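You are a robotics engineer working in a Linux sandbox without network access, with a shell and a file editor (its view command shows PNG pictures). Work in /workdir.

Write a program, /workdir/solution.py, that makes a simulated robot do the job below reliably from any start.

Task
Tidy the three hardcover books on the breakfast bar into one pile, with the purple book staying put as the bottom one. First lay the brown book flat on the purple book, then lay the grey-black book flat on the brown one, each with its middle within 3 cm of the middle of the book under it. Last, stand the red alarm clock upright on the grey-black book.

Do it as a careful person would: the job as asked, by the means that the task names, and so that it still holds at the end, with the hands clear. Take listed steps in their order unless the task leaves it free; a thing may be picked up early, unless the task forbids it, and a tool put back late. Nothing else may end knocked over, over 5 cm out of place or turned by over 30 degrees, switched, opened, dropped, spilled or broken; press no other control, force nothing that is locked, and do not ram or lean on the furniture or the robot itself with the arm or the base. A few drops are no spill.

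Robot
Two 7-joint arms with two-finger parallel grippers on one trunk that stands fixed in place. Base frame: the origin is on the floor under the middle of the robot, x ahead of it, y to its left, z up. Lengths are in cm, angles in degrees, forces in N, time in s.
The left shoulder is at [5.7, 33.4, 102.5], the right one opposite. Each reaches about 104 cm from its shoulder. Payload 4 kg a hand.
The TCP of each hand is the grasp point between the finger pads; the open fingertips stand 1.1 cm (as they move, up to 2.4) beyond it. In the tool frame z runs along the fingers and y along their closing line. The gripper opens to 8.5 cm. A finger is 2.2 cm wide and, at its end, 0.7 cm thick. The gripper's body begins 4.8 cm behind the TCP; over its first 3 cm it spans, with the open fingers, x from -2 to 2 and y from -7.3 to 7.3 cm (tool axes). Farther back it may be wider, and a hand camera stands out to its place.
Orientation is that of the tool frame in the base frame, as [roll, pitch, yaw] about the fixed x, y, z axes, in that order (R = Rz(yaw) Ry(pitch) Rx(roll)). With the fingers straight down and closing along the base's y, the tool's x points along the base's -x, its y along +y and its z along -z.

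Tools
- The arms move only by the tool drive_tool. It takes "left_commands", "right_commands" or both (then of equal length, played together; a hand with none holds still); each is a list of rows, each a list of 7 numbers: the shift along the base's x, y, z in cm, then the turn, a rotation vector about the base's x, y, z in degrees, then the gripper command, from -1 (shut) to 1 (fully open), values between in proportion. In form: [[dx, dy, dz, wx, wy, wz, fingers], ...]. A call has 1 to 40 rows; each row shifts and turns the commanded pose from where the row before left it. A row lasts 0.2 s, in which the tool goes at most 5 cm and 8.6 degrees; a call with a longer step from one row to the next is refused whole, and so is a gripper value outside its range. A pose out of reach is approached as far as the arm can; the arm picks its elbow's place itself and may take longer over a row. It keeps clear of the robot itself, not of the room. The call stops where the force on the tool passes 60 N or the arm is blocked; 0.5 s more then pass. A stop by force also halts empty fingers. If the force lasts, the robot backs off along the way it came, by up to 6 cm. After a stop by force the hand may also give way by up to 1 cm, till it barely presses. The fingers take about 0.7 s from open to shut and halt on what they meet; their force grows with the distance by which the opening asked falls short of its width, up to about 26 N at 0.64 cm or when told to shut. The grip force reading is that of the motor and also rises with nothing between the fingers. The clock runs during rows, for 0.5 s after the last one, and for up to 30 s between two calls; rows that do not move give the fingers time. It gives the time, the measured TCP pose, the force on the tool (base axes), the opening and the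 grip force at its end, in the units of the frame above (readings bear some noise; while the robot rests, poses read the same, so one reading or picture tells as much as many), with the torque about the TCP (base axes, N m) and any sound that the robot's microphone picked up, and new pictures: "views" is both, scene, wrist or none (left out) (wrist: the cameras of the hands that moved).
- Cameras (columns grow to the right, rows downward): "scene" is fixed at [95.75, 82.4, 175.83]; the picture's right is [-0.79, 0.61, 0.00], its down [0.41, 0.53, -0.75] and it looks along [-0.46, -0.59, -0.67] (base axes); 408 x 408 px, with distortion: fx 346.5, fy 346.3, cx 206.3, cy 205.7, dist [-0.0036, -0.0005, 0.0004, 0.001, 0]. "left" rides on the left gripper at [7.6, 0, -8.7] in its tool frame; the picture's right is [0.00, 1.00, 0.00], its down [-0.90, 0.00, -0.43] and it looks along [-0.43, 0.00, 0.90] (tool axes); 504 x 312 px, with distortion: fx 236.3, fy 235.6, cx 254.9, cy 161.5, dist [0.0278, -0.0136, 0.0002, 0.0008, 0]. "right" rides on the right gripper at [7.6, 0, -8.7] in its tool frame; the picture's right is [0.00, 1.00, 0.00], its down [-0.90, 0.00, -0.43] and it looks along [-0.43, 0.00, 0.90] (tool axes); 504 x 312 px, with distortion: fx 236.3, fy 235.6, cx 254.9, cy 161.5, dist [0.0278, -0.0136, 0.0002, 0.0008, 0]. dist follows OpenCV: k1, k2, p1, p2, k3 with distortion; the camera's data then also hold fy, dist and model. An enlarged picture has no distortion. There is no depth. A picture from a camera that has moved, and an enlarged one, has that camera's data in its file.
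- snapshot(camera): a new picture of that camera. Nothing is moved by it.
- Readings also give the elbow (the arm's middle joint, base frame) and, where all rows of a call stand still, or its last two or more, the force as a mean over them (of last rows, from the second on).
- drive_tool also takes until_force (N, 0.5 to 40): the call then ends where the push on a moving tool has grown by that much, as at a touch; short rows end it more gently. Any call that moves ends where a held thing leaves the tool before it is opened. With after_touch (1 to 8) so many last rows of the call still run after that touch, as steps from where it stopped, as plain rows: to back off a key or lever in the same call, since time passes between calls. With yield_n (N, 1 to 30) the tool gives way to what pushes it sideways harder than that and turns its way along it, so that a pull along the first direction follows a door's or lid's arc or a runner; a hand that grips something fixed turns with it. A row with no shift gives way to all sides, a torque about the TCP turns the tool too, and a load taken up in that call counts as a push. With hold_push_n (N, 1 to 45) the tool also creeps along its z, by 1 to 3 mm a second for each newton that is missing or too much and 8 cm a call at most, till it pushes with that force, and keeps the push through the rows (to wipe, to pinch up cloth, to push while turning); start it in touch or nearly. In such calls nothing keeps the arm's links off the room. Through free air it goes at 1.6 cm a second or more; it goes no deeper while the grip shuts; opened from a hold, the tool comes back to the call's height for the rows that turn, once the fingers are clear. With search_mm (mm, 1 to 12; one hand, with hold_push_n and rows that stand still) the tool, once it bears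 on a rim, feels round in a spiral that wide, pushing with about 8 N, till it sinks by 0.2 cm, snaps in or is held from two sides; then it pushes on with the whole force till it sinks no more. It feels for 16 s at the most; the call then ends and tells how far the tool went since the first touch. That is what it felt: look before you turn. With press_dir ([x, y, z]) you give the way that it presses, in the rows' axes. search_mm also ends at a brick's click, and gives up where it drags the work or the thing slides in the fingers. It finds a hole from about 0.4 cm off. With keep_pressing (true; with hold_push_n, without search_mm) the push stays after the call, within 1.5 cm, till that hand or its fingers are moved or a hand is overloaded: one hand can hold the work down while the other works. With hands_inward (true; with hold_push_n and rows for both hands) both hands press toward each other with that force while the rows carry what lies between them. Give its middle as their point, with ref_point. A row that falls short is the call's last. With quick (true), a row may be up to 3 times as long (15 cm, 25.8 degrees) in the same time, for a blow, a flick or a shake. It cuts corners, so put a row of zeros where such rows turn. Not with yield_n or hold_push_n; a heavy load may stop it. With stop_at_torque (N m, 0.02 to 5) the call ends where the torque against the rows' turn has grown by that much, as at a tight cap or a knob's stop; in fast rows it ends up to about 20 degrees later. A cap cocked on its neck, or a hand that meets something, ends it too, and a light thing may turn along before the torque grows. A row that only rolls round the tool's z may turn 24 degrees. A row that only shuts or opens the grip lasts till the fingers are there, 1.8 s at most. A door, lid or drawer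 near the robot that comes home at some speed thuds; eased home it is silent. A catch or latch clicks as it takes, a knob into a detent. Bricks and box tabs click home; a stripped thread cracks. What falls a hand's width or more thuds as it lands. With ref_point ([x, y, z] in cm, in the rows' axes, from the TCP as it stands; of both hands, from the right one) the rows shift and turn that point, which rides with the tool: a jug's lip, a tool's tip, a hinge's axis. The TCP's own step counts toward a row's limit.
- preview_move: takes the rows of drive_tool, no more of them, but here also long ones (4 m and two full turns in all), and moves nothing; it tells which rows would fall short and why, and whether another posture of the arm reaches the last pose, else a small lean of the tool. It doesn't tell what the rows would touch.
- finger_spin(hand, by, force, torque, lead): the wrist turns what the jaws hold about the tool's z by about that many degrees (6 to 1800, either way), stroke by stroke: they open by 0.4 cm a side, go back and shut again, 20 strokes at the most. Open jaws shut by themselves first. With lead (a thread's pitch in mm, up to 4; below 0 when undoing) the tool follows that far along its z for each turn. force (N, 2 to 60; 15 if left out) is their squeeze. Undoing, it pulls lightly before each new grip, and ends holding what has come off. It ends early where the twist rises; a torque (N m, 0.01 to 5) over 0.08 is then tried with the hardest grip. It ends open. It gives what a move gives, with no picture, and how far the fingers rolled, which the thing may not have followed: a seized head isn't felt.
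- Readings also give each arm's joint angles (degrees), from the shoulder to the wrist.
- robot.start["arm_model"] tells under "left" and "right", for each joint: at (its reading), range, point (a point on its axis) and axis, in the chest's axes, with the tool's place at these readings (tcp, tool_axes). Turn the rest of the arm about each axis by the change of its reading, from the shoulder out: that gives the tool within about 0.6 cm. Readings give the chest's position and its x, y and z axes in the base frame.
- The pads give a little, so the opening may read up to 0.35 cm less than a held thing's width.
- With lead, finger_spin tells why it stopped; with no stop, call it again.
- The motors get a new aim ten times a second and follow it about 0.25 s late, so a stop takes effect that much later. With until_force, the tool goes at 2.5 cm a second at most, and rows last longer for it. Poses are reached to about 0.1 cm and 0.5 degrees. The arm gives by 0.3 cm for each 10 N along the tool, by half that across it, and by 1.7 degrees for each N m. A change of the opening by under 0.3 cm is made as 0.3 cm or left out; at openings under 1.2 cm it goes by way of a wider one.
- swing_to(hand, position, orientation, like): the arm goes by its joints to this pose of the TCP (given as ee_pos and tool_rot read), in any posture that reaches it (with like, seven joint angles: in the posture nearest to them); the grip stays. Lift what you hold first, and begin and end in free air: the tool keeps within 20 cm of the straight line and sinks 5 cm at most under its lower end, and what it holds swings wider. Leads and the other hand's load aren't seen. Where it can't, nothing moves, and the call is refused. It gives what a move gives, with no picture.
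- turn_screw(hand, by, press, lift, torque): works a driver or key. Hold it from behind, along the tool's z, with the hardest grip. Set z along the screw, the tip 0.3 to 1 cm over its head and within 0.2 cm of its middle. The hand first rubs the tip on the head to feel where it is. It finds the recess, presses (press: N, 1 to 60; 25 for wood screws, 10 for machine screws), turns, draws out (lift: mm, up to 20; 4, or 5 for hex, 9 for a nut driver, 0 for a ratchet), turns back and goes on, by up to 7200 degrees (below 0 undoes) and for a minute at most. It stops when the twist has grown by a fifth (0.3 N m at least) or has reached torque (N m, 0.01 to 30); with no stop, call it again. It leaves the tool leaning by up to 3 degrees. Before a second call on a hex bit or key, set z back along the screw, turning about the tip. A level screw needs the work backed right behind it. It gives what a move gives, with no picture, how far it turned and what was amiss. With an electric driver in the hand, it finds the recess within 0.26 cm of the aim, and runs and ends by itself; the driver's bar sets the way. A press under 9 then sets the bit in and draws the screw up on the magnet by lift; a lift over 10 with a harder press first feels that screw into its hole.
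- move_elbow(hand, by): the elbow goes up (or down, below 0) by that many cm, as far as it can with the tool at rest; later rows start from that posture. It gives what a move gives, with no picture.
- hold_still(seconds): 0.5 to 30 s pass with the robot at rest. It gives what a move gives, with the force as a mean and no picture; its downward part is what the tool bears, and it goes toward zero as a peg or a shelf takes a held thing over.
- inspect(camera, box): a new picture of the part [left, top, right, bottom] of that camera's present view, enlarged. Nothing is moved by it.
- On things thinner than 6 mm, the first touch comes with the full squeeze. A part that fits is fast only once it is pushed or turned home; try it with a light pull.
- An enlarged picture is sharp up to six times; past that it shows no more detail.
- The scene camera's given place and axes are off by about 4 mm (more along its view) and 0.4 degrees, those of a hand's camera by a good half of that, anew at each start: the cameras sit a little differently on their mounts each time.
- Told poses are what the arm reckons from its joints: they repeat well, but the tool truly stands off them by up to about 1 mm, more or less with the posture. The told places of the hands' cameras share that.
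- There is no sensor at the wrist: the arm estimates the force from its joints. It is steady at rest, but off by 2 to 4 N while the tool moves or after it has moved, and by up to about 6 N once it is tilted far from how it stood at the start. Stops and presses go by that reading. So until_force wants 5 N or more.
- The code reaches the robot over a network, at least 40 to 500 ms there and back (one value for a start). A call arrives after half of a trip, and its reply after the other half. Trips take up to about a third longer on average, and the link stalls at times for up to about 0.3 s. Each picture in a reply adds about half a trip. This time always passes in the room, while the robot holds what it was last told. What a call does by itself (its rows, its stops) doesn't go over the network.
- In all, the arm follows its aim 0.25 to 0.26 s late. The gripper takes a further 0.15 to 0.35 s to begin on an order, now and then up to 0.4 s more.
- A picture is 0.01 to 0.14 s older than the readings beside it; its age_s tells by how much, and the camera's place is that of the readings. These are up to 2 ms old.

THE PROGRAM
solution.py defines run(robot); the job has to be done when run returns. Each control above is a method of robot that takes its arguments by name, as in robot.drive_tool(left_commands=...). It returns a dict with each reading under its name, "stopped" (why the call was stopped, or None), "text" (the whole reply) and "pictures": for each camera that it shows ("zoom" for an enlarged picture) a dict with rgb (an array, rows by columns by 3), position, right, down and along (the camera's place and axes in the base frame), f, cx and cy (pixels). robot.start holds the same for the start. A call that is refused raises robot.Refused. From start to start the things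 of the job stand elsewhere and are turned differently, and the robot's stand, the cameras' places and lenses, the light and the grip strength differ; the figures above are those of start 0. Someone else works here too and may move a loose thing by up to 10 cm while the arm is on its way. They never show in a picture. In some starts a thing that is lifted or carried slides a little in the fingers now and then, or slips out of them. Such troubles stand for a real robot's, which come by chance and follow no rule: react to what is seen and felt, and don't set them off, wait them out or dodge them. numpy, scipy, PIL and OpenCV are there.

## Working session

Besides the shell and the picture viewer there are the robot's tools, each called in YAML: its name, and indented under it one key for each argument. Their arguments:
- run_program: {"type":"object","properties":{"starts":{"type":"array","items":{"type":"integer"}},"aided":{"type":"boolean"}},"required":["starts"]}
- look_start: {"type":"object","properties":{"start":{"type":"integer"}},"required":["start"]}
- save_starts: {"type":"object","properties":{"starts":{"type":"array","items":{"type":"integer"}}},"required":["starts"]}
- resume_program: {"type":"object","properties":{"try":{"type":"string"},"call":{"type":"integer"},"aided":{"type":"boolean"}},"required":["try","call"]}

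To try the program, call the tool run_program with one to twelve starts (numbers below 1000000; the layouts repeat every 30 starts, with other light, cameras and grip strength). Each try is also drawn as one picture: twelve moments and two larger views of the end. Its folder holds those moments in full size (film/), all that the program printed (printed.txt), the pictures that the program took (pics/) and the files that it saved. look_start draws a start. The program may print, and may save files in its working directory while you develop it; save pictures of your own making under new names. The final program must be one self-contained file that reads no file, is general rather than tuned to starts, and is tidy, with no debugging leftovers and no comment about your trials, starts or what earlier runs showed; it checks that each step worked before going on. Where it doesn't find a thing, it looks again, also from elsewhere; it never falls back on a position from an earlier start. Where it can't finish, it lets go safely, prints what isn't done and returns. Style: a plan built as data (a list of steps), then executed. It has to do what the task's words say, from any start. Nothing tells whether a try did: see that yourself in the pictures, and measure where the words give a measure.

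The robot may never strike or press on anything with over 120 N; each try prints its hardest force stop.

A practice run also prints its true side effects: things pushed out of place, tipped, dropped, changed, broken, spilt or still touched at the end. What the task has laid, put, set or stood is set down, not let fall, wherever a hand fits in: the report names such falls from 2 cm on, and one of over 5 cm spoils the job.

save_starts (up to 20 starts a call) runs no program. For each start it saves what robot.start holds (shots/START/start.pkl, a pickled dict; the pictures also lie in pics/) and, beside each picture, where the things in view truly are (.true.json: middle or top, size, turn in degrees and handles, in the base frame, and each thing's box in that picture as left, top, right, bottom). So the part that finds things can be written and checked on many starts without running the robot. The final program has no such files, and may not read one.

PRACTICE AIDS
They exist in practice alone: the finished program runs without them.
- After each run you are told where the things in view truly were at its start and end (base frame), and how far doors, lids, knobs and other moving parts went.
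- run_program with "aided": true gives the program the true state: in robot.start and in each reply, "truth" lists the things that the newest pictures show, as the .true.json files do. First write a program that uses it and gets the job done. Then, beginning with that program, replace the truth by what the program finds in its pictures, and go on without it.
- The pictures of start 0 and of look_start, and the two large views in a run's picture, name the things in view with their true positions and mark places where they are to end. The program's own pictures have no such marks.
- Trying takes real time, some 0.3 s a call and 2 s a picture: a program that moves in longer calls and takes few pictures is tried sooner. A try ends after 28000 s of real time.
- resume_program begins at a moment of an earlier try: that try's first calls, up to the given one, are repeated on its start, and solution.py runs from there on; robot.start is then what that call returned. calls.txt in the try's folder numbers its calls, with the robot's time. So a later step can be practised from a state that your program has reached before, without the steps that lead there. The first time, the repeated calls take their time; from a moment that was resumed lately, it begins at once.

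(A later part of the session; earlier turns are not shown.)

```bash
cd /workdir; cat src/d_scene.py src/f_plan.py
```

```text
# ---------------------------------------------------------------- keeping track

PILE = ("purple", "brown", "grey-black")
BAR_AREA = (np.array([72.0, 0.0, BAR_TOP]), (26, 52))     # middle and reach of a search of the whole bar
LOOKOUT_HEIGHT = 124.0


def lookout(hand, x, y, dip=60.0):
    """The pose from which a hand's camera looks down on the bar's front at this place."""
    return Pose(np.array([x - 3.0, y, LOOKOUT_HEIGHT]), pointing(0, dip))


def over(point, book, margin=0.0):
    """Whether a point lies above a book's cover."""
    return bool((np.abs((point - book.top) @ book.axes)[:2] < book.size[:2] / 2 - margin).all())


def track_book(views, guess, reach=(14, 14), turn=30, hidden_by=(), edge=None):
    """The book as these views show it, at a guess or near it, or None."""
    found, held, visible = search_book(views, guess, reach, turn, hidden_by, edge)
    starts = [guess, found] if held > max(0.1, 0.5 * visible) else [guess]
    book, support = max((fit_book(views, start, hidden_by) for start in starts), key=lambda fit: sum(fit[1]))
    return book if support[0] >= 10 and max(support[1:]) >= 6 else None


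class Scene:
    """Where the things were last seen."""

    def __init__(self, arms):
        self.arms = arms
        self.books = {}
        self.edge = None
        self.clock = None

    def post(self, hand, aside=20.0):
        """A hand's lookout beside the pile."""
        pile = self.books["purple"].top
        front = pile[0] - self.edge.inside(pile) if self.edge else pile[0] - 5
        return lookout(hand, front, pile[1] + SIDE[hand] * aside)

    def side_post(self, hand):
        """A lookout that leaves the pile to the other hand and leans to keep it in sight."""
        post = self.post(hand, 30.0)
        return Pose(post.point, Rotation.from_euler("x", -20 * SIDE[hand], degrees=True).as_matrix() @ post.axes)

    def views_from(self, poses):
        self.arms.take_posts(poses)
        return [self.arms.view(hand) for hand in poses]

    def first_look(self):
        """Find the purple book, and from there the bar's edge."""
        middle, reach = BAR_AREA
        guess = Book("purple", middle + BOOK_SIZE["purple"][2] * UP)
        for x, aside in ((57, 22), (50, 28), (66, 18)):
            views = self.views_from({hand: lookout(hand, x, SIDE[hand] * aside, 52) for hand in SIDE})
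            purple = track_book(views, guess, reach)
            if purple:
                self.books["purple"] = purple
                break
        else:
            raise Trouble("the purple book is not to be seen")
        for aside, nearer in ((20, 0), (26, 6), (16, -4)):
            views = self.views_from({hand: self.post(hand, aside).shifted([-nearer, 0, 0]) for hand in SIDE})
            self.edge = find_edge(views, purple.top - [12, 0, 0], [purple])
            if self.edge:
                return
        raise Trouble("the bar's edge is not to be seen")

    def level_under(self, name, point):
        """The height of what lies under a point, of the bar and the books that come before this one."""
        before = PILE[:PILE.index(name)] if name in PILE else PILE
        return max([BAR_TOP] + [self.books[other].top[2] for other in before
                                if other in self.books and over(point, self.books[other])])

    def covers(self, name):
        """The outlines of the things that may hide this book."""
        shapes = [self.books[other].corners(0.3) for other in PILE[PILE.index(name) + 1:] if other in self.books]
        return shapes + ([self.clock.corners()] if self.clock else [])

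    def is_covered(self, name):
        return name in self.books and any(over(self.books[other].top, self.books[name])
                                          for other in PILE[PILE.index(name) + 1:] if other in self.books)

    def settled(self, book):
        """A book lowered or raised onto what lies under its middle."""
        return replace(book, top=np.r_[book.top[:2], self.level_under(book.name, book.top) + book.size[2]])

    def update_book(self, views, name, anywhere=False):
        """Find a book again, near its last place or else anywhere; tell whether it is accounted for."""
        hidden_by, last = self.covers(name), name in self.books and self.settled(self.books[name])
        book = last and track_book(views, last, hidden_by=hidden_by, edge=self.edge)
        if self.is_covered(name):
            if not book and anywhere:
                found, held, visible = search_book(views, last, (12, 12), 20, hidden_by)
                _, held_before, visible_before = search_book(views, last, (0, 0), 0, hidden_by)
                book = visible_before - held_before > visible - held + 0.15 and found
            book = book if book and np.linalg.norm(book.top - last.top) > 1.5 else last
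        elif anywhere and not book:
            middle, reach = BAR_AREA
            book = track_book(views, Book(name, middle + BOOK_SIZE[name][2] * UP, self.edge.yaw), reach, 90, hidden_by, self.edge)
        if book and abs(self.settled(book).top[2] - book.top[2]) > 0.3:
            book = track_book(views, self.settled(book), (7, 7), 10, hidden_by, self.edge)
        if book:
            self.books[name] = book
        return bool(book)

    def update_clock(self, views, reach=14):
        """Find the clock again; tell whether it was seen."""
        searches = [(self.clock.foot, (reach, reach))] if self.clock else []
        for foot, span in searches + [(BAR_AREA[0] + [10, 0, 0], BAR_AREA[1])]:
            spots = [spot_red(view, foot + CLOCK_MIDDLE * UP, span) for view in views]
            sights = [(view, spot) for view, spot in zip(views, spots) if spot is not None]
            if sights:
                spot = np.mean([spot for _, spot in sights], 0)
                spot[2] = self.level_under("clock", spot)
                clock = fit_clock([view for view, _ in sights], spot)
                if clock.match > 0.4:
                    self.clock = clock
                    return True
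        return False

    def survey(self):
        """Take both hands to their lookouts and find everything, from other places too if need be."""
        if self.edge is None:
            self.first_look()
        for aside, dip in ((20, 60), (30, 45), (17, 70)):
            views = self.views_from({hand: replace(self.post(hand, aside), axes=pointing(0, dip)) for hand in SIDE})
            missing = [] if self.update_clock(views) else ["alarm clock"]
            missing += [name + " book" for name in reversed(PILE) if not self.update_book(views, name, anywhere=True)]
            if not missing:
                return
        raise Trouble("not to be seen: " + ", ".join(missing))


# ---------------------------------------------------------------- the plan

@dataclass
class Step:
    words: str
    do: callable
    is_done: callable
    things: tuple


PLAN = [
    Step("lay the brown book on the purple book", lay_book, book_is_on, ("brown", "purple")),
    Step("centre the brown book on the purple book", centre_book, book_is_centred, ("brown", "purple")),
    Step("lay the grey-black book on the brown book", lay_book, book_is_on, ("grey-black", "brown")),
    Step("centre the grey-black book on the brown book", centre_book, book_is_centred, ("grey-black", "brown")),
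    Step("turn the alarm clock's handle toward a hand", turn_clock, clock_is_ready, ("grey-black",)),
    Step("stand the alarm clock on the grey-black book", stand_clock, clock_is_on, ("grey-black",)),
]
MOST_ROUNDS = 22
MOST_TROUBLES = 4                # in a row


def run(robot):
    """Look, do the first step of the plan that does not hold yet, and look again, until all of them hold."""
    scene = Scene(Arms(robot))
    left_to_do, troubles = PLAN, 0
    for rounds_left in range(MOST_ROUNDS, -1, -1):
        try:
            scene.survey()
            left_to_do = [step for step in PLAN if not step.is_done(scene, *step.things)]
            if not left_to_do or not rounds_left or troubles >= MOST_TROUBLES:
                break
            print("Next:", left_to_do[0].words)
            left_to_do[0].do(scene, *left_to_do[0].things)
            troubles = 0
        except (Trouble, robot.Refused) as trouble:
            print("Trouble:", trouble)
            troubles += 1
        stand_back(scene)
        if troubles > MOST_TROUBLES:
            break
    for step in left_to_do:
        print("Not done:", step.words)
    if not left_to_do:
        print("Done: the books are piled and the clock stands on them.")
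```

```bash
cd /workdir; cat src/e_skills.py
```

```text
# ---------------------------------------------------------------- handling the books

CLEARANCE = 0.55                 # kept between the lower fingertip and what it passes
OVERHANG = 4.0                   # of the spine beyond the bar, for a full grip
FULL_DEPTH = 3.4                 # how far the fingers then reach onto the covers
LEAST_DEPTH = 0.7
LINKAGE_DROP = 7.3               # how far the lower finger's linkage hangs under a level hand
LINKAGE_BACK = 3.3               # and how far behind the fingertip it begins
HOVER = 2.0                      # between a carried book and the pile
STROKES = [(FULL_GAP, aside) for aside in (0, -2, 2, -4, 4)] + [(0.0, aside) for aside in (0, -3, 3, -6, 6, -8.5, 8.5)]


def spine_grip(hand, book, edge, skew):
    """The level pose that takes the spine with the lower fingertip clear of the bar, and the grip's depth."""
    width, _, thickness = book.size
    azimuth = book.yaw + skew
    spine = book.at([-width / 2, 0, -thickness / 2])
    room = -edge.inside(spine) - CLEARANCE - FINGER_HALF * abs(np.sin(np.radians(azimuth - edge.yaw)))
    depth = min(room, FULL_DEPTH)
    tip = spine + depth / 2 * (heading(book.yaw) + heading(azimuth))
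    return Pose(tip, pointing(azimuth, 0, 90 * SIDE[hand])).back(tip_ahead(thickness)), depth


def laying_pose(grip, book, base, edge, turn=0.0):
    """The hand's pose that lays a held book on another, as far on as the lower finger and its linkage allow."""
    spin = Rotation.from_euler("z", wrap(base.yaw + turn - book.yaw), degrees=True).as_matrix()
    centred = Pose(base.top + spin @ (grip.point - book.top), spin @ grip.axes).at_height(base.top[2] + book.size[2] / 2)
    tip = centred.back(-tip_ahead(book.size[2])).point
    short = ((tip - base.top) @ heading(base.yaw) + base.size[0] / 2 + CLEARANCE
             + FINGER_HALF * abs(np.sin(np.radians(centred.azimuth - base.yaw))))
    if tip[2] - LINKAGE_DROP < BAR_TOP:
        short = max(short, min(edge.inside(tip) - LINKAGE_BACK, base.size[0] / 2 - 1.3))
    return centred.shifted(-short * heading(base.yaw))


def choose_grip(book, base, edge):
    """The effort, hand and skew to the book of the grip that reaches both the book and the pile most easily."""
    def effort(hand, skew):
        grip, _ = spine_grip(hand, book, edge, skew)
        return 2 * strain(hand, grip) + strain(hand, laying_pose(grip, book, base, edge)) + 0.2 * abs(skew)

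    return min((effort(hand, skew), hand, skew) for hand in SIDE for skew in range(-30, 31, 5))


def choose_stroke(scene, book, shift):
    """Hand, opening and poses of a stroke that pushes a book, or draws it if toward the robot, clear of the clock."""
    way = shift / np.linalg.norm(shift)
    across = np.cross(UP, way)
    pushing = way @ heading(scene.edge.yaw) > -0.7
    azimuth = np.degrees(np.arctan2(way[1], way[0])) + (0 if pushing else 180)
    half, breadth = book.size[[0, 1] if abs(way @ heading(book.yaw)) > 0.7 else [1, 0]] / 2
    outline = book.outline() - book.top
    height = max(other.top[2] for other in scene.books.values()) + 6

    def stroke(dip, gap, aside):
        axes = pointing(azimuth, dip)
        corner = tip_ahead(gap) * axes[:, 2] + (FINGER_HALF if pushing else -FINGER_HALF) * axes[:, 0]
        contact = 1.2 * UP if pushing else 1.7 * (UP + way / np.tan(np.radians(dip)))
        middle = Pose(book.top + aside * across - contact - corner, axes)
        start = middle.shifted(((outline[np.abs(outline @ across - aside) < gap / 2 + 1.5] @ way).min() - 1.3) * way)
        return start.at_height(height).back(10), start.at_height(height), start, middle.shifted(shift - half * way)

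    def room(dip, gap, aside):
        return min(scene.clock.distance(hand_points(pose, gap)) for pose in stroke(dip, gap, aside))

    def cost(choice):
        hand, dip, gap, aside = choice
        _, _, start, end = stroke(dip, gap, aside)
        return (strain(hand, start) + strain(hand, end) + 0.03 * abs(dip - (50 if pushing else 70))
                - 0.05 * SIDE[hand] * (start.back(WRIST_BACK).point[1] - scene.books["purple"].top[1] / 2)
                + 0.4 * abs(aside) + 2 * (gap == 0) + 15 * max(0.0, 1.2 - room(dip, gap, aside)))

    hand, dip, gap, aside = min(((hand, dip, gap, aside) for hand in SIDE for dip in range(40 if pushing else 55, 71, 5)
                                 for gap, aside in STROKES if abs(aside) + gap / 2 < breadth - 0.5), key=cost)
    if room(dip, gap, aside) < 0:
        raise Trouble(f"the clock is in the way of the {book.name} book")
    return hand, gap, stroke(dip, gap, aside)


def slide_book(scene, name, shift):
    """Slide a book with the fingertips."""
    arms = scene.arms
    hand, gap, (near, above, start, end) = choose_stroke(scene, scene.books[name], shift)
    arms.move(OTHER[hand], scene.side_post(OTHER[hand]))
    arms.opening[hand] = gap
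    arms.move(hand, near, above)
    if arms.feel(hand, start, 6):
        arms.feel(hand, end, 18)
    clear = arms.aim[hand].shifted(-0.7 * shift / np.linalg.norm(shift))
    arms.move(hand, clear, clear.at_height(above.point[2]))


def holds_book(arms, hand, name):
    return abs(arms.gap(hand) - BOOK_SIZE[name][2]) < 0.5


def take_book(scene, hand, name, skew):
    """Close a level hand on the spine, after drawing the book out far enough for a full grip."""
    arms, thickness = scene.arms, BOOK_SIZE[name][2]
    grip, _ = spine_grip(hand, scene.books[name], scene.edge, skew)
    arms.opening[hand] = thickness + 2.4
    arms.move(hand, grip.back(8))
    for _ in range(7):
        if not scene.update_book([arms.view(OTHER[hand])], name):
            raise Trouble(f"the {name} book is no longer where it was")
        book = scene.books[name]
        grip, depth = spine_grip(hand, book, scene.edge, skew)
        if depth < LEAST_DEPTH or strain(hand, grip) > 3:
            raise Trouble(f"the {name} book has been moved")
        to_go = grip.point - arms.aim[hand].point
        if np.linalg.norm(np.cross(to_go, grip.axes[:, 2])) > 1.5:
            arms.move(hand, arms.aim[hand].back(3), grip.back(8))
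            continue
        if np.linalg.norm(to_go) > 4.5:
            arms.move(hand, grip.back(4))
            continue
        if not arms.feel(hand, grip, 7):
            arms.move(hand, arms.aim[hand].back(CLEARANCE))
        arms.open_to(hand, 0)
        if not holds_book(arms, hand, name):
            raise Trouble(f"the fingers missed the {name} book")
        lacking = OVERHANG + scene.edge.inside(book.at([-book.size[0] / 2, 0, 0]))
        if lacking < 0.7 and np.linalg.norm(arms.aim[hand].point - grip.point) < 1.3:
            return
        arms.move(hand, arms.aim[hand].shifted(-lacking * heading(scene.edge.yaw) + 0.15 * UP), step=0.7)
        arms.open_to(hand, thickness + 2.4)
    raise Trouble(f"no full grip on the {name} book")


def carry(scene, hand, name, *path):
    """Move the level hand that holds a book, and the book's reckoned place with it; tell whether the grip holds."""
    arms, book = scene.arms, scene.books[name]
    start, end = arms.aim[hand], path[-1]
    arms.move(hand, *path, step=1.5)
    scene.books[name] = replace(book, top=end.point + end.axes @ start.axes.T @ (book.top - start.point),
                                yaw=book.yaw + end.azimuth - start.azimuth)
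    return holds_book(arms, hand, name)


def aim_book(scene, hand, name, under):
    """See how a book sits in the hand and where the pile is; give the hand's pose over the pile."""
    grip, view = scene.arms.aim[hand], scene.arms.view(OTHER[hand])
    book = scene.books[name] = track_book([view], scene.books[name], (4, 5), 20) or scene.books[name]
    scene.update_book([view], under)
    choices = {turn: laying_pose(grip, book, scene.books[under], scene.edge, turn) for turn in range(-30, 31, 5)}
    return choices[min(choices, key=lambda turn: strain(hand, choices[turn]) + 0.25 * abs(turn))].shifted(HOVER * UP)


def bring_book(scene, hand, name, under):
    """Lift a held book and carry it along the bar's edge, then inward, till it hovers over the other."""
    slipped = Trouble(f"the {name} book has slipped in the fingers")
    length, thickness = BOOK_SIZE[name][1:]
    lifted = scene.arms.aim[hand].at_height(scene.books[under].top[2] + thickness / 2 + HOVER)
    if not carry(scene, hand, name, lifted):
        raise slipped
    hover, inward = aim_book(scene, hand, name, under), heading(scene.edge.yaw)
    to_go = (hover.point - lifted.point) @ inward
    entry = lifted.shifted(min(to_go + 1.5, 0) * inward)
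    abreast = hover.shifted(min(-to_go, 1.5) * inward)
    overlapping = entry.toward(abreast, 1 - (length - 2) / max(np.linalg.norm(abreast.point - entry.point), length - 2))
    if not carry(scene, hand, name, entry, overlapping):
        carry(scene, hand, name, entry, lifted)
        raise slipped
    path = [abreast, hover]
    for _ in range(4):
        if not carry(scene, hand, name, *path):
            raise slipped
        path = [aim_book(scene, hand, name, under)]
        if np.linalg.norm(path[0].point - scene.arms.aim[hand].point) < 0.8:
            return
    raise Trouble(f"the {name} book does not come to rest over the {under} book")


def lay_book(scene, name, under):
    """Carry a book by its spine onto another, or first slide it to where a hand can take it."""
    arms, book, base, edge = scene.arms, scene.books[name], scene.books[under], scene.edge
    effort, hand, skew = choose_grip(book, base, edge)
    if spine_grip(hand, book, edge, skew)[1] < LEAST_DEPTH + 0.1 or abs(book.yaw - edge.yaw) > 20:
        lacking = OVERHANG - 1.0 + edge.inside(book.top) - book.size[0] / 2
        return slide_book(scene, name, -np.copysign(max(abs(lacking), 0.5), lacking) * heading(edge.yaw))
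    along = heading(edge.yaw + 90)
    apart = (base.top - book.top) @ along
    spare = abs(apart) - (book.size[1] + base.size[1]) / 2 - 4.0
    if effort > 5.5 and spare > 2:
        return slide_book(scene, name, np.sign(apart) * spare * along)

    arms.move(OTHER[hand], scene.post(OTHER[hand], 0.6 * SIDE[hand] * apart))
    take_book(scene, hand, name, skew)
    bring_book(scene, hand, name, under)
    if not arms.set_down(hand, HOVER + 0.7, 8):
        raise Trouble(f"nothing bears the {name} book")
    arms.open_to(hand, book.size[2] + 2.0)
    arms.move(hand, arms.aim[hand].back(6), step=2.0)


def book_offset(scene, name, under):
    """From a book's middle to that of the book under it, level."""
    return (scene.books[under].top - scene.books[name].top) * [1, 1, 0]


def book_is_on(scene, name, under):
    return over(scene.books[name].top, scene.books[under])


def book_is_centred(scene, name, under):
    """A book that is still free is centred closely; one that bears a load is left if it is well within the 3 cm."""
    loaded = scene.is_covered(name) or over(scene.clock.foot, scene.books[name])
    return np.linalg.norm(book_offset(scene, name, under)) < (2.4 if loaded else 1.4)


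def centre_book(scene, name, under):
    """Slide a book over the one under it, along whichever side it is farther off; one that overhangs it goes first."""
    if scene.is_covered(name) and not book_is_centred(scene, PILE[-1], name):
        name, under = PILE[-1], name
    offset, yaw = book_offset(scene, name, under), scene.books[under].yaw
    way = max((heading(yaw), heading(yaw + 90)), key=lambda way: abs(offset @ way))
    slide_book(scene, name, (offset @ way) * way)


# ---------------------------------------------------------------- handling the clock

HOOK_DIP = 18.0
HOOK_GAP = 1.8
HOOK_DEPTH = 1.9                 # how far the lower finger reaches through the handle


def hook_pose(hand, foot, azimuth):
    """The pose with the lower finger through the clock's handle and the upper one over it."""
    axes = pointing(azimuth, HOOK_DIP, 90 * SIDE[hand])
    return Pose(foot + (CLOCK_HANDLE + 0.1) * UP, axes).back(tip_ahead(HOOK_GAP) - HOOK_DEPTH)


def pinch_pose(foot, azimuth, dip):
    """The pose with a finger before and a finger behind the clock's handle."""
    return Pose(foot + (CLOCK_HANDLE - 0.4) * UP, pointing(azimuth, dip)).back(0.4)


def outward_turn(hand, azimuth):
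    """By how much a hand points to its own side, which brings its wrist toward the other arm."""
    return max(0.0, SIDE[hand] * azimuth - 20)


def hook_choices(clock):
    """Cost, hand and azimuth of each way to put a finger squarely enough through the handle."""
    return [(strain(hand, hook_pose(hand, clock.foot + 5 * UP, azimuth)) + 0.08 * abs(askew)
             + 0.01 * abs(azimuth) + 0.1 * outward_turn(hand, azimuth), hand, azimuth)
            for hand in SIDE for side in (-90, 90) for askew in range(-20, 21, 5)
            for azimuth in [wrap(clock.yaw + side + askew)] if abs(azimuth) < 110]


def see_clock_still(scene, views):
    """Find the clock more exactly with the newest view added; that view has to show it where it stood."""
    before = scene.clock
    if not scene.update_clock(views[-1:]) or np.linalg.norm(scene.clock.foot - before.foot) > 1.5:
        raise Trouble("the clock has been moved")
    if len(views) > 1:
        scene.update_clock(views)


def take_handle(arms, hand, pose):
    arms.move(hand, pose, step=1.0)
    arms.open_to(hand, 0)
    if not holds_handle(arms, hand):
        raise Trouble("the fingers missed the clock's handle")


def holds_handle(arms, hand):
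    return 0.12 < arms.gap(hand) < 0.9


def turn_clock(scene, under):
    """Pinch the handle and turn the clock where it stands, so that a finger can go through the handle."""
    arms, clock = scene.arms, scene.clock
    if not clock.upright:
        raise Trouble("the clock has fallen over")

    def cost(choice):
        hand, start, end, dip = choice
        return (sum(strain(hand, pinch_pose(clock.foot, azimuth, dip)) + 0.1 * outward_turn(hand, azimuth)
                    for azimuth in (start, end))
                + 0.04 * abs(wrap(start - clock.yaw, 180)) + 0.01 * abs(end - start) + 0.03 * abs(dip - 50) + 2 * ease[end])

    azimuths = range(-70, 71, 10)
    ease = {end: min(hook_choices(replace(clock, yaw=end)))[0] for end in azimuths}
    hand, start, end, dip = min(((hand, start, end, dip) for hand in SIDE for start in azimuths for end in azimuths
                                 for dip in (20, 30, 40, 50) if abs(wrap(start - clock.yaw, 180)) < 50), key=cost)
    arms.move(OTHER[hand], scene.side_post(OTHER[hand]))
    for standoff in (14, 6):
        arms.move(hand, pinch_pose(scene.clock.foot, start, dip).back(standoff))
        see_clock_still(scene, [arms.view(hand)])
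    foot = scene.clock.foot
    take_handle(arms, hand, pinch_pose(foot, start, dip))
    turn = [pinch_pose(foot + 0.5 * UP, azimuth, dip) for azimuth in np.linspace(start, end, 8)]
    if not arms.follow({hand: turn + [pinch_pose(foot, end, dip)]}, 2.0):
        raise Trouble("the clock was not turned all the way")
    arms.open_to(hand, FULL_GAP)
    arms.move(hand, arms.aim[hand].back(8), step=2.0)


def stand_clock(scene, under):
    """Carry the clock onto the top book with a finger through its handle."""
    arms = scene.arms
    _, hand, azimuth = min(hook_choices(scene.clock))
    arms.move(OTHER[hand], scene.side_post(OTHER[hand]))
    arms.move(hand, pinch_pose(scene.clock.foot, azimuth, 40).back(14))
    views = [arms.view(hand)]
    see_clock_still(scene, views)
    _, _, azimuth = min(choice for choice in hook_choices(scene.clock) if choice[1] == hand)
    arms.opening[hand] = HOOK_GAP
    for standoff in (12, 4):
        arms.move(hand, hook_pose(hand, scene.clock.foot, azimuth).back(standoff))
        views.append(arms.view(hand))
        see_clock_still(scene, views)
    hook = hook_pose(hand, scene.clock.foot, azimuth)
    arms.move(hand, hook.back(3.5))
    take_handle(arms, hand, hook)

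    scene.update_book([arms.view(OTHER[hand])], under)
    goal = scene.books[under].top
    turned = min(range(-70, 71, 5), key=lambda end: strain(hand, hook_pose(hand, goal, end))
                 + 0.1 * outward_turn(hand, end) + 0.02 * abs(end - azimuth))
    above = hook_pose(hand, goal + 1.3 * UP, turned)
    lifted = hook.at_height(above.point[2])
    arms.move(hand, lifted, above, step=1.5)
    if not holds_handle(arms, hand):
        raise Trouble("the clock has slipped from the fingers")
    if not arms.set_down(hand, 2.2, 5):
        arms.move(hand, above, lifted, step=1.5)
        raise Trouble(f"the {under} book is not under the clock")
    scene.clock = replace(scene.clock, foot=goal)
    arms.open_to(hand, HOOK_GAP)
    arms.move(hand, arms.aim[hand].back(7), step=1.0)


def clock_is_on(scene, under):
    return scene.clock.upright and over(scene.clock.foot, scene.books[under], 3.0)


def clock_is_ready(scene, under):
    return clock_is_on(scene, under) or scene.clock.upright and min(hook_choices(scene.clock))[0] < 3.0


def stand_back(scene):
    """Set down whatever is held, let go, and draw both hands back to where they are free."""
    arms = scene.arms
    for hand in SIDE:
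        if arms.opening[hand] == 0 and arms.gap(hand) > 0.12:
            arms.set_down(hand, 12, 7)
            arms.open_to(hand, arms.gap(hand) + 1.5)
        pose = arms.aim[hand]
        if abs(pose.axes[2, 2]) < 0.2:
            if arms.follow({hand: [pose.back(max(scene.edge.inside(pose.point) + 10.5, 0))]}, 2.0):
                arms.follow({hand: [scene.post(hand)]})
        elif pose.point[2] < LOOKOUT_HEIGHT - 1:
            arms.follow({hand: [pose.back(8), pose.back(8).shifted(3 * UP)]}, 2.0)
```

```bash
cd /workdir; cat src/b_vision.py; cat dev/z_log.py; cat dev/x4.py; cat dev/build.sh; cat dev/lg.sh; ls runs | tail -30
```

```text
# ---------------------------------------------------------------- seeing

CELL = 0.4                       # grain of the plan views


class View:
    """A hand's picture with its camera; `free` marks what the fingers, this far apart, leave in sight."""

    def __init__(self, picture, gap=8.5):
        self.rgb = picture["rgb"].astype(np.float32)
        self.position = np.array(picture["position"], float)
        self.axes = np.array([picture["right"], picture["down"], picture["along"]], float)
        self.focal = np.array([picture["f"], picture.get("fy", picture["f"])], float)
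        self.centre = np.array([picture["cx"], picture["cy"]], float)
        self.dist = picture.get("dist", np.zeros(5))
        rows, cols = np.indices(self.rgb.shape[:2])
        outward = np.abs(cols - self.centre[0]) / self.focal[0] - 0.033 * gap
        down = (rows - self.centre[1]) / self.focal[1]
        fingers = (outward > 0) & (down > 0.04 + 0.008 * gap) & (down > 0.6 * outward - 0.05)
        self.free = (~fingers).astype(np.uint8)

    def project(self, points):
        local = (np.asarray(points, float) - self.position) @ self.axes.T
        depth = np.maximum(local[..., 2], 1e-3)
        x, y = np.clip(local[..., 0] / depth, -1.6, 1.6), np.clip(local[..., 1] / depth, -1.6, 1.6)
        k1, k2, p1, p2, k3 = self.dist
        r2 = x * x + y * y
        radial = 1 + r2 * (k1 + r2 * (k2 + r2 * k3))
        bent = [x * radial + 2 * p1 * x * y + p2 * (r2 + 2 * x * x),
                y * radial + 2 * p2 * x * y + p1 * (r2 + 2 * y * y)]
        return np.stack(bent, -1) * self.focal + self.centre

    def sample(self, points, hidden_by=()):
        """The colours at a 2-d array of points, and which of them can be seen."""
        free = self.free.copy()
        for corners in hidden_by:
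            cv2.fillConvexPoly(free, cv2.convexHull(self.project(corners).round().astype(np.int32)), 0)
        pixels = self.project(points).astype(np.float32)
        return (cv2.remap(self.rgb, pixels, None, cv2.INTER_LINEAR),
                cv2.remap(free, pixels, None, cv2.INTER_NEAREST) > 0)


def plan_grid(middle, reach, yaw=0.0, cell=CELL):
    """A level grid of points round `middle`; its rows advance along `yaw`."""
    along, across = (np.arange(-n, n + 1) * cell for n in np.round(np.divide(reach, cell)))
    return middle + along[:, None, None] * heading(yaw) + across[None, :, None] * heading(yaw + 90)


def hue_saturation(rgb):
    hsv = cv2.cvtColor(np.clip(rgb / 255, 0, 1).astype(np.float32), cv2.COLOR_RGB2HSV)
    return wrap(hsv[..., 0]), hsv[..., 1], hsv[..., 2]


def roughness(rgb):
    """Mottling in a plan view: high on the granite, low on a cover or the floor."""
    grey = cv2.GaussianBlur(rgb.mean(-1), (0, 0), 0.6)
    detail = np.abs(grey - cv2.medianBlur(grey, 5))
    return cv2.blur(detail / (grey + 15), (3, 3))


def cover_colour(name, rgb):
    hue, saturation, value = hue_saturation(rgb)
    if name == "purple":
        return (hue > -115) & (hue < -50) & (saturation > 0.22) & (value > 0.15)
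    if name == "brown":
        return (hue > 11) & (hue < 38) & (saturation > 0.38) & (value > 0.15)
    return saturation < 0.27


def cover_evidence(name, rgb):
    """Where a plan view looks like this book's cover."""
    return cover_colour(name, rgb) & (roughness(rgb) < {"purple": np.inf, "brown": 0.03, "grey-black": 0.016}[name])


def search_book(views, guess, reach, turn, hidden_by=(), edge=None):
    """The outline near `guess` that best holds the cover's colour, and the shares of it so coloured and in sight."""
    width, length, _ = guess.size
    inner = (int(round(length / CELL)) | 1, int(round(width / CELL)) | 1)
    outer = (inner[0] + 12, inner[1] + 12)
    best = (-np.inf, guess, 0.0, 0.0)
    for swing in np.arange(-turn, turn + 1, 5):
        grid = plan_grid(guess.top, np.add(reach, (width / 2 + 3, length / 2 + 3)), guess.yaw + swing)
        on_bar = edge.inside(grid) > -1 if edge else np.ones(grid.shape[:2], bool)
        samples = [view.sample(grid, hidden_by) for view in views]
        seen = np.any([seen for _, seen in samples], 0) & on_bar
        cover = np.any([cover_evidence(guess.name, rgb) & seen for rgb, seen in samples], 0) & on_bar
        held, visible, around = (cv2.boxFilter(image.astype(np.float32), -1, box, normalize=False) / np.prod(inner)
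                                 for image, box in ((cover, inner), (seen, inner), (cover, outer)))
        offset = grid - guess.top
        score = 2 * held - 0.8 * visible - (around - held) - 0.002 * np.linalg.norm(offset, axis=-1) - 0.0005 * abs(swing)
        score[(np.abs(offset[..., :2]) > np.add(reach, CELL)).any(-1) | ~on_bar] = -np.inf
        cell = np.unravel_index(score.argmax(), score.shape)
        if score[cell] > best[0]:
            best = (score[cell], replace(guess, top=grid[cell], yaw=guess.yaw + swing), held[cell], visible[cell])
    return best[1:]


def cover_border(view, book, hidden_by=()):
    """Points where the cover ends at its fore-edge and its two ends: rays, and which side they belong to."""
    half = book.size / 2
    outward = np.arange(-1.7, 1.7, 0.05)
    rays, sides = [], []
    for axis, sign in ((0, 1), (1, 1), (1, -1)):
        along = np.arange(-half[1 - axis] + (0.8 if axis == 0 else 2.0), half[1 - axis] - 0.7, 0.6)
        local = np.zeros((len(along), len(outward), 3))
        local[..., axis] = sign * (half[axis] + outward)
        local[..., 1 - axis] = along[:, None]
        points = book.at(local)
        rgb, seen = view.sample(points, hidden_by)
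        own = rgb[:, :12].mean(1, keepdims=True)
        change = np.linalg.norm(rgb - own, axis=-1) / (np.linalg.norm(own, axis=-1) + 40)
        slope = np.gradient(cv2.GaussianBlur(change, (7, 1), 0), axis=1)
        plain = cover_colour(book.name, own)[:, 0] & (change[:, :12].max(1) < 0.08)
        for k in np.flatnonzero(seen.all(1) & plain & (change.max(1) > 0.2)):
            first = np.argmax(change[k] > 0.16)
            if first > 12:
                rays.append(points[k, first - 3 + slope[k, first - 3:first + 6].argmax()] - view.position)
                sides.append((axis, sign))
    return np.reshape(rays, (-1, 3)), np.reshape(sides, (-1, 2)).astype(int)


def fit_book(views, book, hidden_by=(), free=(3, 3, 0, 8, 0, 0)):
    """Draw the outline onto the cover's border.  `free` is the leeway in x, y, z, yaw, roll and pitch."""
    def posed(start, change):
        change = change * free
        return replace(start, top=start.top + change[:3], yaw=start.yaw + change[3],
                       roll=start.roll + change[4], pitch=start.pitch + change[5])

    def misses(change):
        trial = posed(book, change)
        found = [0.1 * change]
        for view, (rays, sides) in zip(views, borders):
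            origin, rays = (view.position - trial.top) @ trial.axes, rays @ trial.axes
            hits = origin - rays * origin[2] / rays[:, 2:]
            found.append(hits[np.arange(len(hits)), sides[:, 0]] * sides[:, 1] - trial.size[sides[:, 0]] / 2)
        return np.concatenate(found)

    change = np.zeros(6)
    for _ in range(3):
        borders = [cover_border(view, posed(book, change), hidden_by) for view in views]
        change = least_squares(misses, change, loss="soft_l1", f_scale=0.1).x
    sides = np.concatenate([sides for _, sides in borders])
    close = np.abs(misses(change)[6:]) < 0.3
    support = [int((close & (sides == side).all(1)).sum()) for side in ((0, 1), (1, 1), (1, -1))]
    return posed(book, change), support


def find_edge(views, near, books):
    """The line near this point where the light, smooth floor gives way to the dark granite, or None."""
    found = []
    for view in views:
        grid = plan_grid(np.array([near[0], view.position[1], BAR_TOP - 2]), (16, 42))
        rgb, seen = view.sample(grid, [book.corners(0.6) for book in books])
        light = np.log(cv2.blur(rgb.mean(-1), (5, 1)) + 10)
        stone = cv2.blur(np.minimum(roughness(rgb), 0.04), (5, 5))
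        rows = np.arange(8, len(grid) - 8)
        step = (np.median([light[rows - k] for k in range(1, 6)], 0) - np.median([light[rows + k] for k in range(1, 6)], 0))
        likely = (step > 0.3) & (stone[rows + 5] > 0.025) & (stone[rows - 7] < 0.025)
        likely &= np.all([seen[rows + k] for k in range(-5, 6)], 0)
        fall = np.where(likely, light[rows - 1] - light[rows + 1], 0)
        for column in np.flatnonzero(fall.max(0) > 0.2)[::2]:
            row = rows[fall[:, column].argmax()]
            level = np.exp(light[row - 3:row + 4, column])
            drops = np.maximum(-np.diff(level), 0) ** 2
            found.append(grid[row, column] + [CELL * drops @ np.arange(-2.5, 3) / drops.sum(), 0, 0])
    if len(found) < 20:
        return None
    x, y = np.array(found)[:, :2].T
    slopes = np.tan(np.radians(np.arange(-20, 20.1, 0.5)))
    offsets = x - slopes[:, None] * y
    agree = np.abs(offsets[:, :, None] - offsets[:, None, :]) < 0.4
    inliers = agree[np.unravel_index(agree.sum(2).argmax(), offsets.shape)]
    if inliers.sum() < 20 or np.ptp(y[inliers]) < 25:
        return None
    slope, offset = np.polyfit(y[inliers], x[inliers], 1)
    return Edge(np.array([offset, 0.0, BAR_TOP]), -np.degrees(np.arctan(slope)))


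def redness(rgb):
    hue, saturation, value = hue_saturation(rgb)
    return (hue > -22) & (hue < 9) & (saturation > 0.5) & (value > 0.13)


def clock_parts():
    """The red case, the dial and the two bells as point clouds round the dial's middle: x along the dial, y back."""
    turn = np.linspace(0, 2 * np.pi, 28, endpoint=False)

    def rings(profile):
        return np.vstack([np.c_[r * np.cos(turn), np.full_like(turn, y), r * np.sin(turn)] for y, r in profile])

    case = rings([(-2.5, 4.55), (-2.0, CLOCK_RADIUS), (1.5, CLOCK_RADIUS), (2.2, 4.4), (2.7, 2.0)])
    dial = rings([(-2.4, 3.9)])
    bell = rings([(5.4, 2.0), (6.1, 1.85), (6.7, 1.0)])[:, [0, 2, 1]] + [0, -0.3, 0]
    return case, dial, [Rotation.from_euler("y", lean, degrees=True).apply(bell) for lean in (-27, 27)]


CLOCK_CASE, CLOCK_DIAL, CLOCK_BELLS = clock_parts()


def clock_match(view, red, middle, axes):
    """Overlap, from 0 to 1, of the red in a view with that of a clock so placed."""
    def outline(points):
        pixels = view.project(middle + points @ axes.T) - corner
        return cv2.convexHull((pixels * 32 + 8).round().astype(np.int32))

    corner, wanted, free = red
    drawn = np.zeros_like(wanted)
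    cv2.fillConvexPoly(drawn, outline(CLOCK_CASE), 1, shift=4)
    towards = (view.position - middle) @ axes
    hidden = [bell for bell in CLOCK_BELLS if bell.mean(0) @ towards > -0.3 * np.linalg.norm(towards) * 6]
    for part in hidden + [CLOCK_DIAL] * int(towards[1] < -2.5):
        cv2.fillConvexPoly(drawn, outline(part), 0, shift=4)
    drawn &= free
    return np.count_nonzero(drawn & wanted) / max(np.count_nonzero(drawn | wanted), 1)


def red_patch(view, middle):
    """The red round a point in a view, at twice the picture's grain: its corner, the red, and what isn't covered."""
    centre = view.project(middle)
    radius = 11 * view.focal[0] / np.linalg.norm(middle - view.position)
    corner = centre - radius
    steps = np.arange(0, 2 * radius, 0.5, dtype=np.float32) - 0.25
    pixels = (np.stack(np.meshgrid(steps, steps), -1) + corner).astype(np.float32)
    free = cv2.remap(view.free, pixels, None, cv2.INTER_NEAREST)
    red = redness(cv2.remap(view.rgb, pixels, None, cv2.INTER_LINEAR)).astype(np.uint8) & free
    count, labels, stats, _ = cv2.connectedComponentsWithStats(cv2.morphologyEx(red, cv2.MORPH_OPEN, np.ones((3, 3))))
    areas = stats[1:, cv2.CC_STAT_AREA]
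    return corner, np.isin(labels, 1 + np.flatnonzero(areas >= 0.35 * areas.max(initial=0))).astype(np.uint8), free


def spot_red(view, near, reach):
    """The middle of the largest red thing near a point, at that point's height, or None."""
    grid = plan_grid(near, reach)
    rgb, seen = view.sample(grid)
    red = (redness(rgb) & seen).astype(np.float32)
    area = cv2.boxFilter(red, -1, (27, 27), normalize=False) * CELL ** 2
    cell = np.unravel_index(area.argmax(), area.shape)
    if area[cell] < 15:
        return None
    return grid[(red > 0) & (np.linalg.norm(grid - grid[cell], axis=-1) < 7)].mean(0)


def fit_clock(views, foot):
    """The clock near `foot`, standing or lying, that best explains the red in these views."""
    patches = [red_patch(view, foot + CLOCK_MIDDLE * UP) for view in views]

    def fit(tilt, height, turns):
        def mismatch(pose):
            middle = foot + [pose[0], pose[1], height]
            axes = Rotation.from_euler("xz", [tilt, pose[2] * 15], degrees=True).as_matrix()
            return 1 - np.mean([clock_match(view, red, middle, axes) for view, red in zip(views, patches)])

        def descend(start, step, calls):
            options = {"initial_simplex": np.vstack([start, start + step * np.eye(3)]), "maxfev": calls}
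            return minimize(mismatch, start, method="Nelder-Mead", options=options)

        rough = sorted((descend(np.array([0.0, 0.0, turn / 15]), 1.0, 30) for turn in turns), key=lambda r: r.fun)
        best = min((descend(result.x, 0.4, 70) for result in rough[:3]), key=lambda r: r.fun)
        return Clock(foot + [best.x[0], best.x[1], 0], wrap(best.x[2] * 15), 1 - best.fun, tilt == 0)

    standing = fit(0, CLOCK_MIDDLE, range(0, 360, 30))
    if standing.match > 0.7:
        return standing
    lying = max((fit(tilt, 2.6, range(0, 360, 120)) for tilt in (-90, 90)), key=lambda clock: clock.match)
    return lying if lying.match > standing.match + 0.1 else standing


# ======== DEV ONLY
import pickle as _pk, time as _time, traceback as _tb
np.set_printoptions(precision=2,suppress=True,linewidth=220)
_LOG=open('log.txt','w')
def _log(*a): print(*a,file=_LOG,flush=True)
_NM={220:'brown',228:'purple',200:'grey-black'}
_TR={}
def _truth(r):
    o={}
    for t in r.get('truth') or []:
        if t['name']=='book':o[_NM[round(max(t['size'])*10)]]=t
        if t['name']=='alarm clock':o['clock']=t
    return o
class _Proxy:
    def __init__(s,robot): s._r=robot; s.start=robot.start; s.Refused=robot.Refused; s.n=0; s.pics=[]; s.last=robot.start
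    def __getattr__(s,k):
        f=getattr(s._r,k)
        def call(**a):
            s.n+=1
            fr=[x.name for x in _tb.extract_stack()[:-1] if x.name not in('play','follow','run','_run','<module>','<listcomp>','call','_run_code','_run_module_as_main')][-3:]
            try: r=f(**a)
            except Exception as e: _log(s.n,k,'REFUSED',e); raise
            if k=='snapshot':
                T=_truth(r); ch=''
                for n,t in T.items():
                    if n not in _TR or np.linalg.norm(np.subtract(t['centre'],_TR[n]['centre']))>0.15 or t.get('tilt')!=_TR[n].get('tilt'):
                        ch+=f" {n}={t['centre']} yaw{t.get('yaw')} tilt{t.get('tilt')} z{t['foot_top_z']}"
                    _TR[n]=t
                _log(f"{s.n} snap {a['camera']} {fr}",'TRUTH'+ch if ch else '')
                s.pics.append((s.n,a['camera'],r['pictures'][a['camera']],r.get('truth'),{q:s.last[q] for q in s.last if q.startswith(('left_','right_'))}))
            else:
                if 'time' in r: s.last=r
                for h in SIDE:
                    if h+'_commands' in a or a.get('hand')==h:
                        _log(f"{s.n} t={r['time']} {'>'.join(fr)} {h} n={len(a.get(h+'_commands',[]))} p={r[h+'_ee_pos']} r={r[h+'_tool_rot']} F={r[h+'_ft_force']} gap={r[h+'_finger_gap']} q={[round(x) for x in r[h+'_joint angles']]}",'STOP '+str(r['stopped']).split(':',1)[-1][:45] if r['stopped'] else '')
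                for l in r['text'].split('\n'):
                    if l.strip() and not l.startswith(('left_','right_','chest','time','stops so far','stopped in row')) and 'joints allow' not in l: _log('      >>',l[:250])
            return r
        return call
_ub=Scene.update_book
def _ub2(s,views,name,**k):
    ok=_ub(s,views,name,**k); b=s.books.get(name); t=_TR.get(name)
    _log('      book',name,ok,b and b.top,b and np.round([b.yaw,b.roll,b.pitch],1),'err',b and t and b.at([0,0,-b.size[2]/2])-t['centre']); return ok
Scene.update_book=_ub2
_uc=Scene.update_clock
def _uc2(s,*a,**k):
    ok=_uc(s,*a,**k); b=s.clock; t=_TR.get('clock')
    _log('      clock',ok,b and b.foot,b and np.round([b.yaw,b.match,b.upright],2),'err',b and t and (b.foot+7.7*UP-t['centre'],round(wrap(b.yaw-t['yaw'])))); return ok
Scene.update_clock=_uc2
_run=run; _print=print
def print(*a,**k):
    if 'file' in k: return _print(*a,**k)
    _print('##',*a,file=_LOG,flush=True)
    if not str(a[0]).startswith('Next'): _print(*a)
def run(robot):
    p=_Proxy(robot)
    try: _run(p)
    except Exception: _log(_tb.format_exc()); _print(_tb.format_exc()[-600:])
    _pk.dump(p.pics,open('pics.pkl','wb'))
def _run(robot):
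    r=robot._r; arms=Arms(robot); ims=[]
    def show(tag):
        o=robot.snapshot(camera='left'); t=_truth(o).get('clock')
        print(tag,arms.reading['left_ee_pos'],arms.reading['left_ft_force'],arms.gap('left'),t and (t['centre'],t['yaw'],t['tilt'],t['foot_top_z']))
        ims.append(r.inspect(camera='left',box=[200,130,360,290])['pictures']['zoom']['rgb'])
    arms.opening['left']=0
    show('down')
    arms.open_to('left',1.8); show('open')
    for k in range(4):
        arms.move('left',arms.aim['left'].back(0.95),step=1.0); show('back')
    cv2.imwrite('z.png',np.vstack([np.hstack([cv2.resize(i,(480,480)) for i in ims[k:k+3]]) for k in (0,3)])[:,:,::-1])
#!/bin/sh
cd /workdir
if [ "$1" = final ]; then cat src/*.py > solution.py; else cat src/*.py dev/z_log.py > solution.py; fi
python3 -m py_compile solution.py && wc -l solution.py
#!/bin/sh
# lg.sh RUN FROM TO
awk -v a=$2 -v b=$3 '/^[0-9]+ /{n=$1} n>=a && n<=b' /workdir/runs/$1/log.txt | sed -e 's/_run_module_as_main>//; s/_run_code>//; s/\[._run_code., /[/' | cut -c1-${4:-230}
014_start0
014_start4
014_start5
014_start8
015_start5
016_start5
017_start2
018_start1
019_start1
020_start10
020_start11
020_start2
020_start4
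020_start5
020_start6
021_start6
022_start6
023_start13
023_start14
023_start15
023_start16
023_start17
023_start18
023_start19
023_start2
023_start30
023_start34
023_start35
023_start6
024_start18
```

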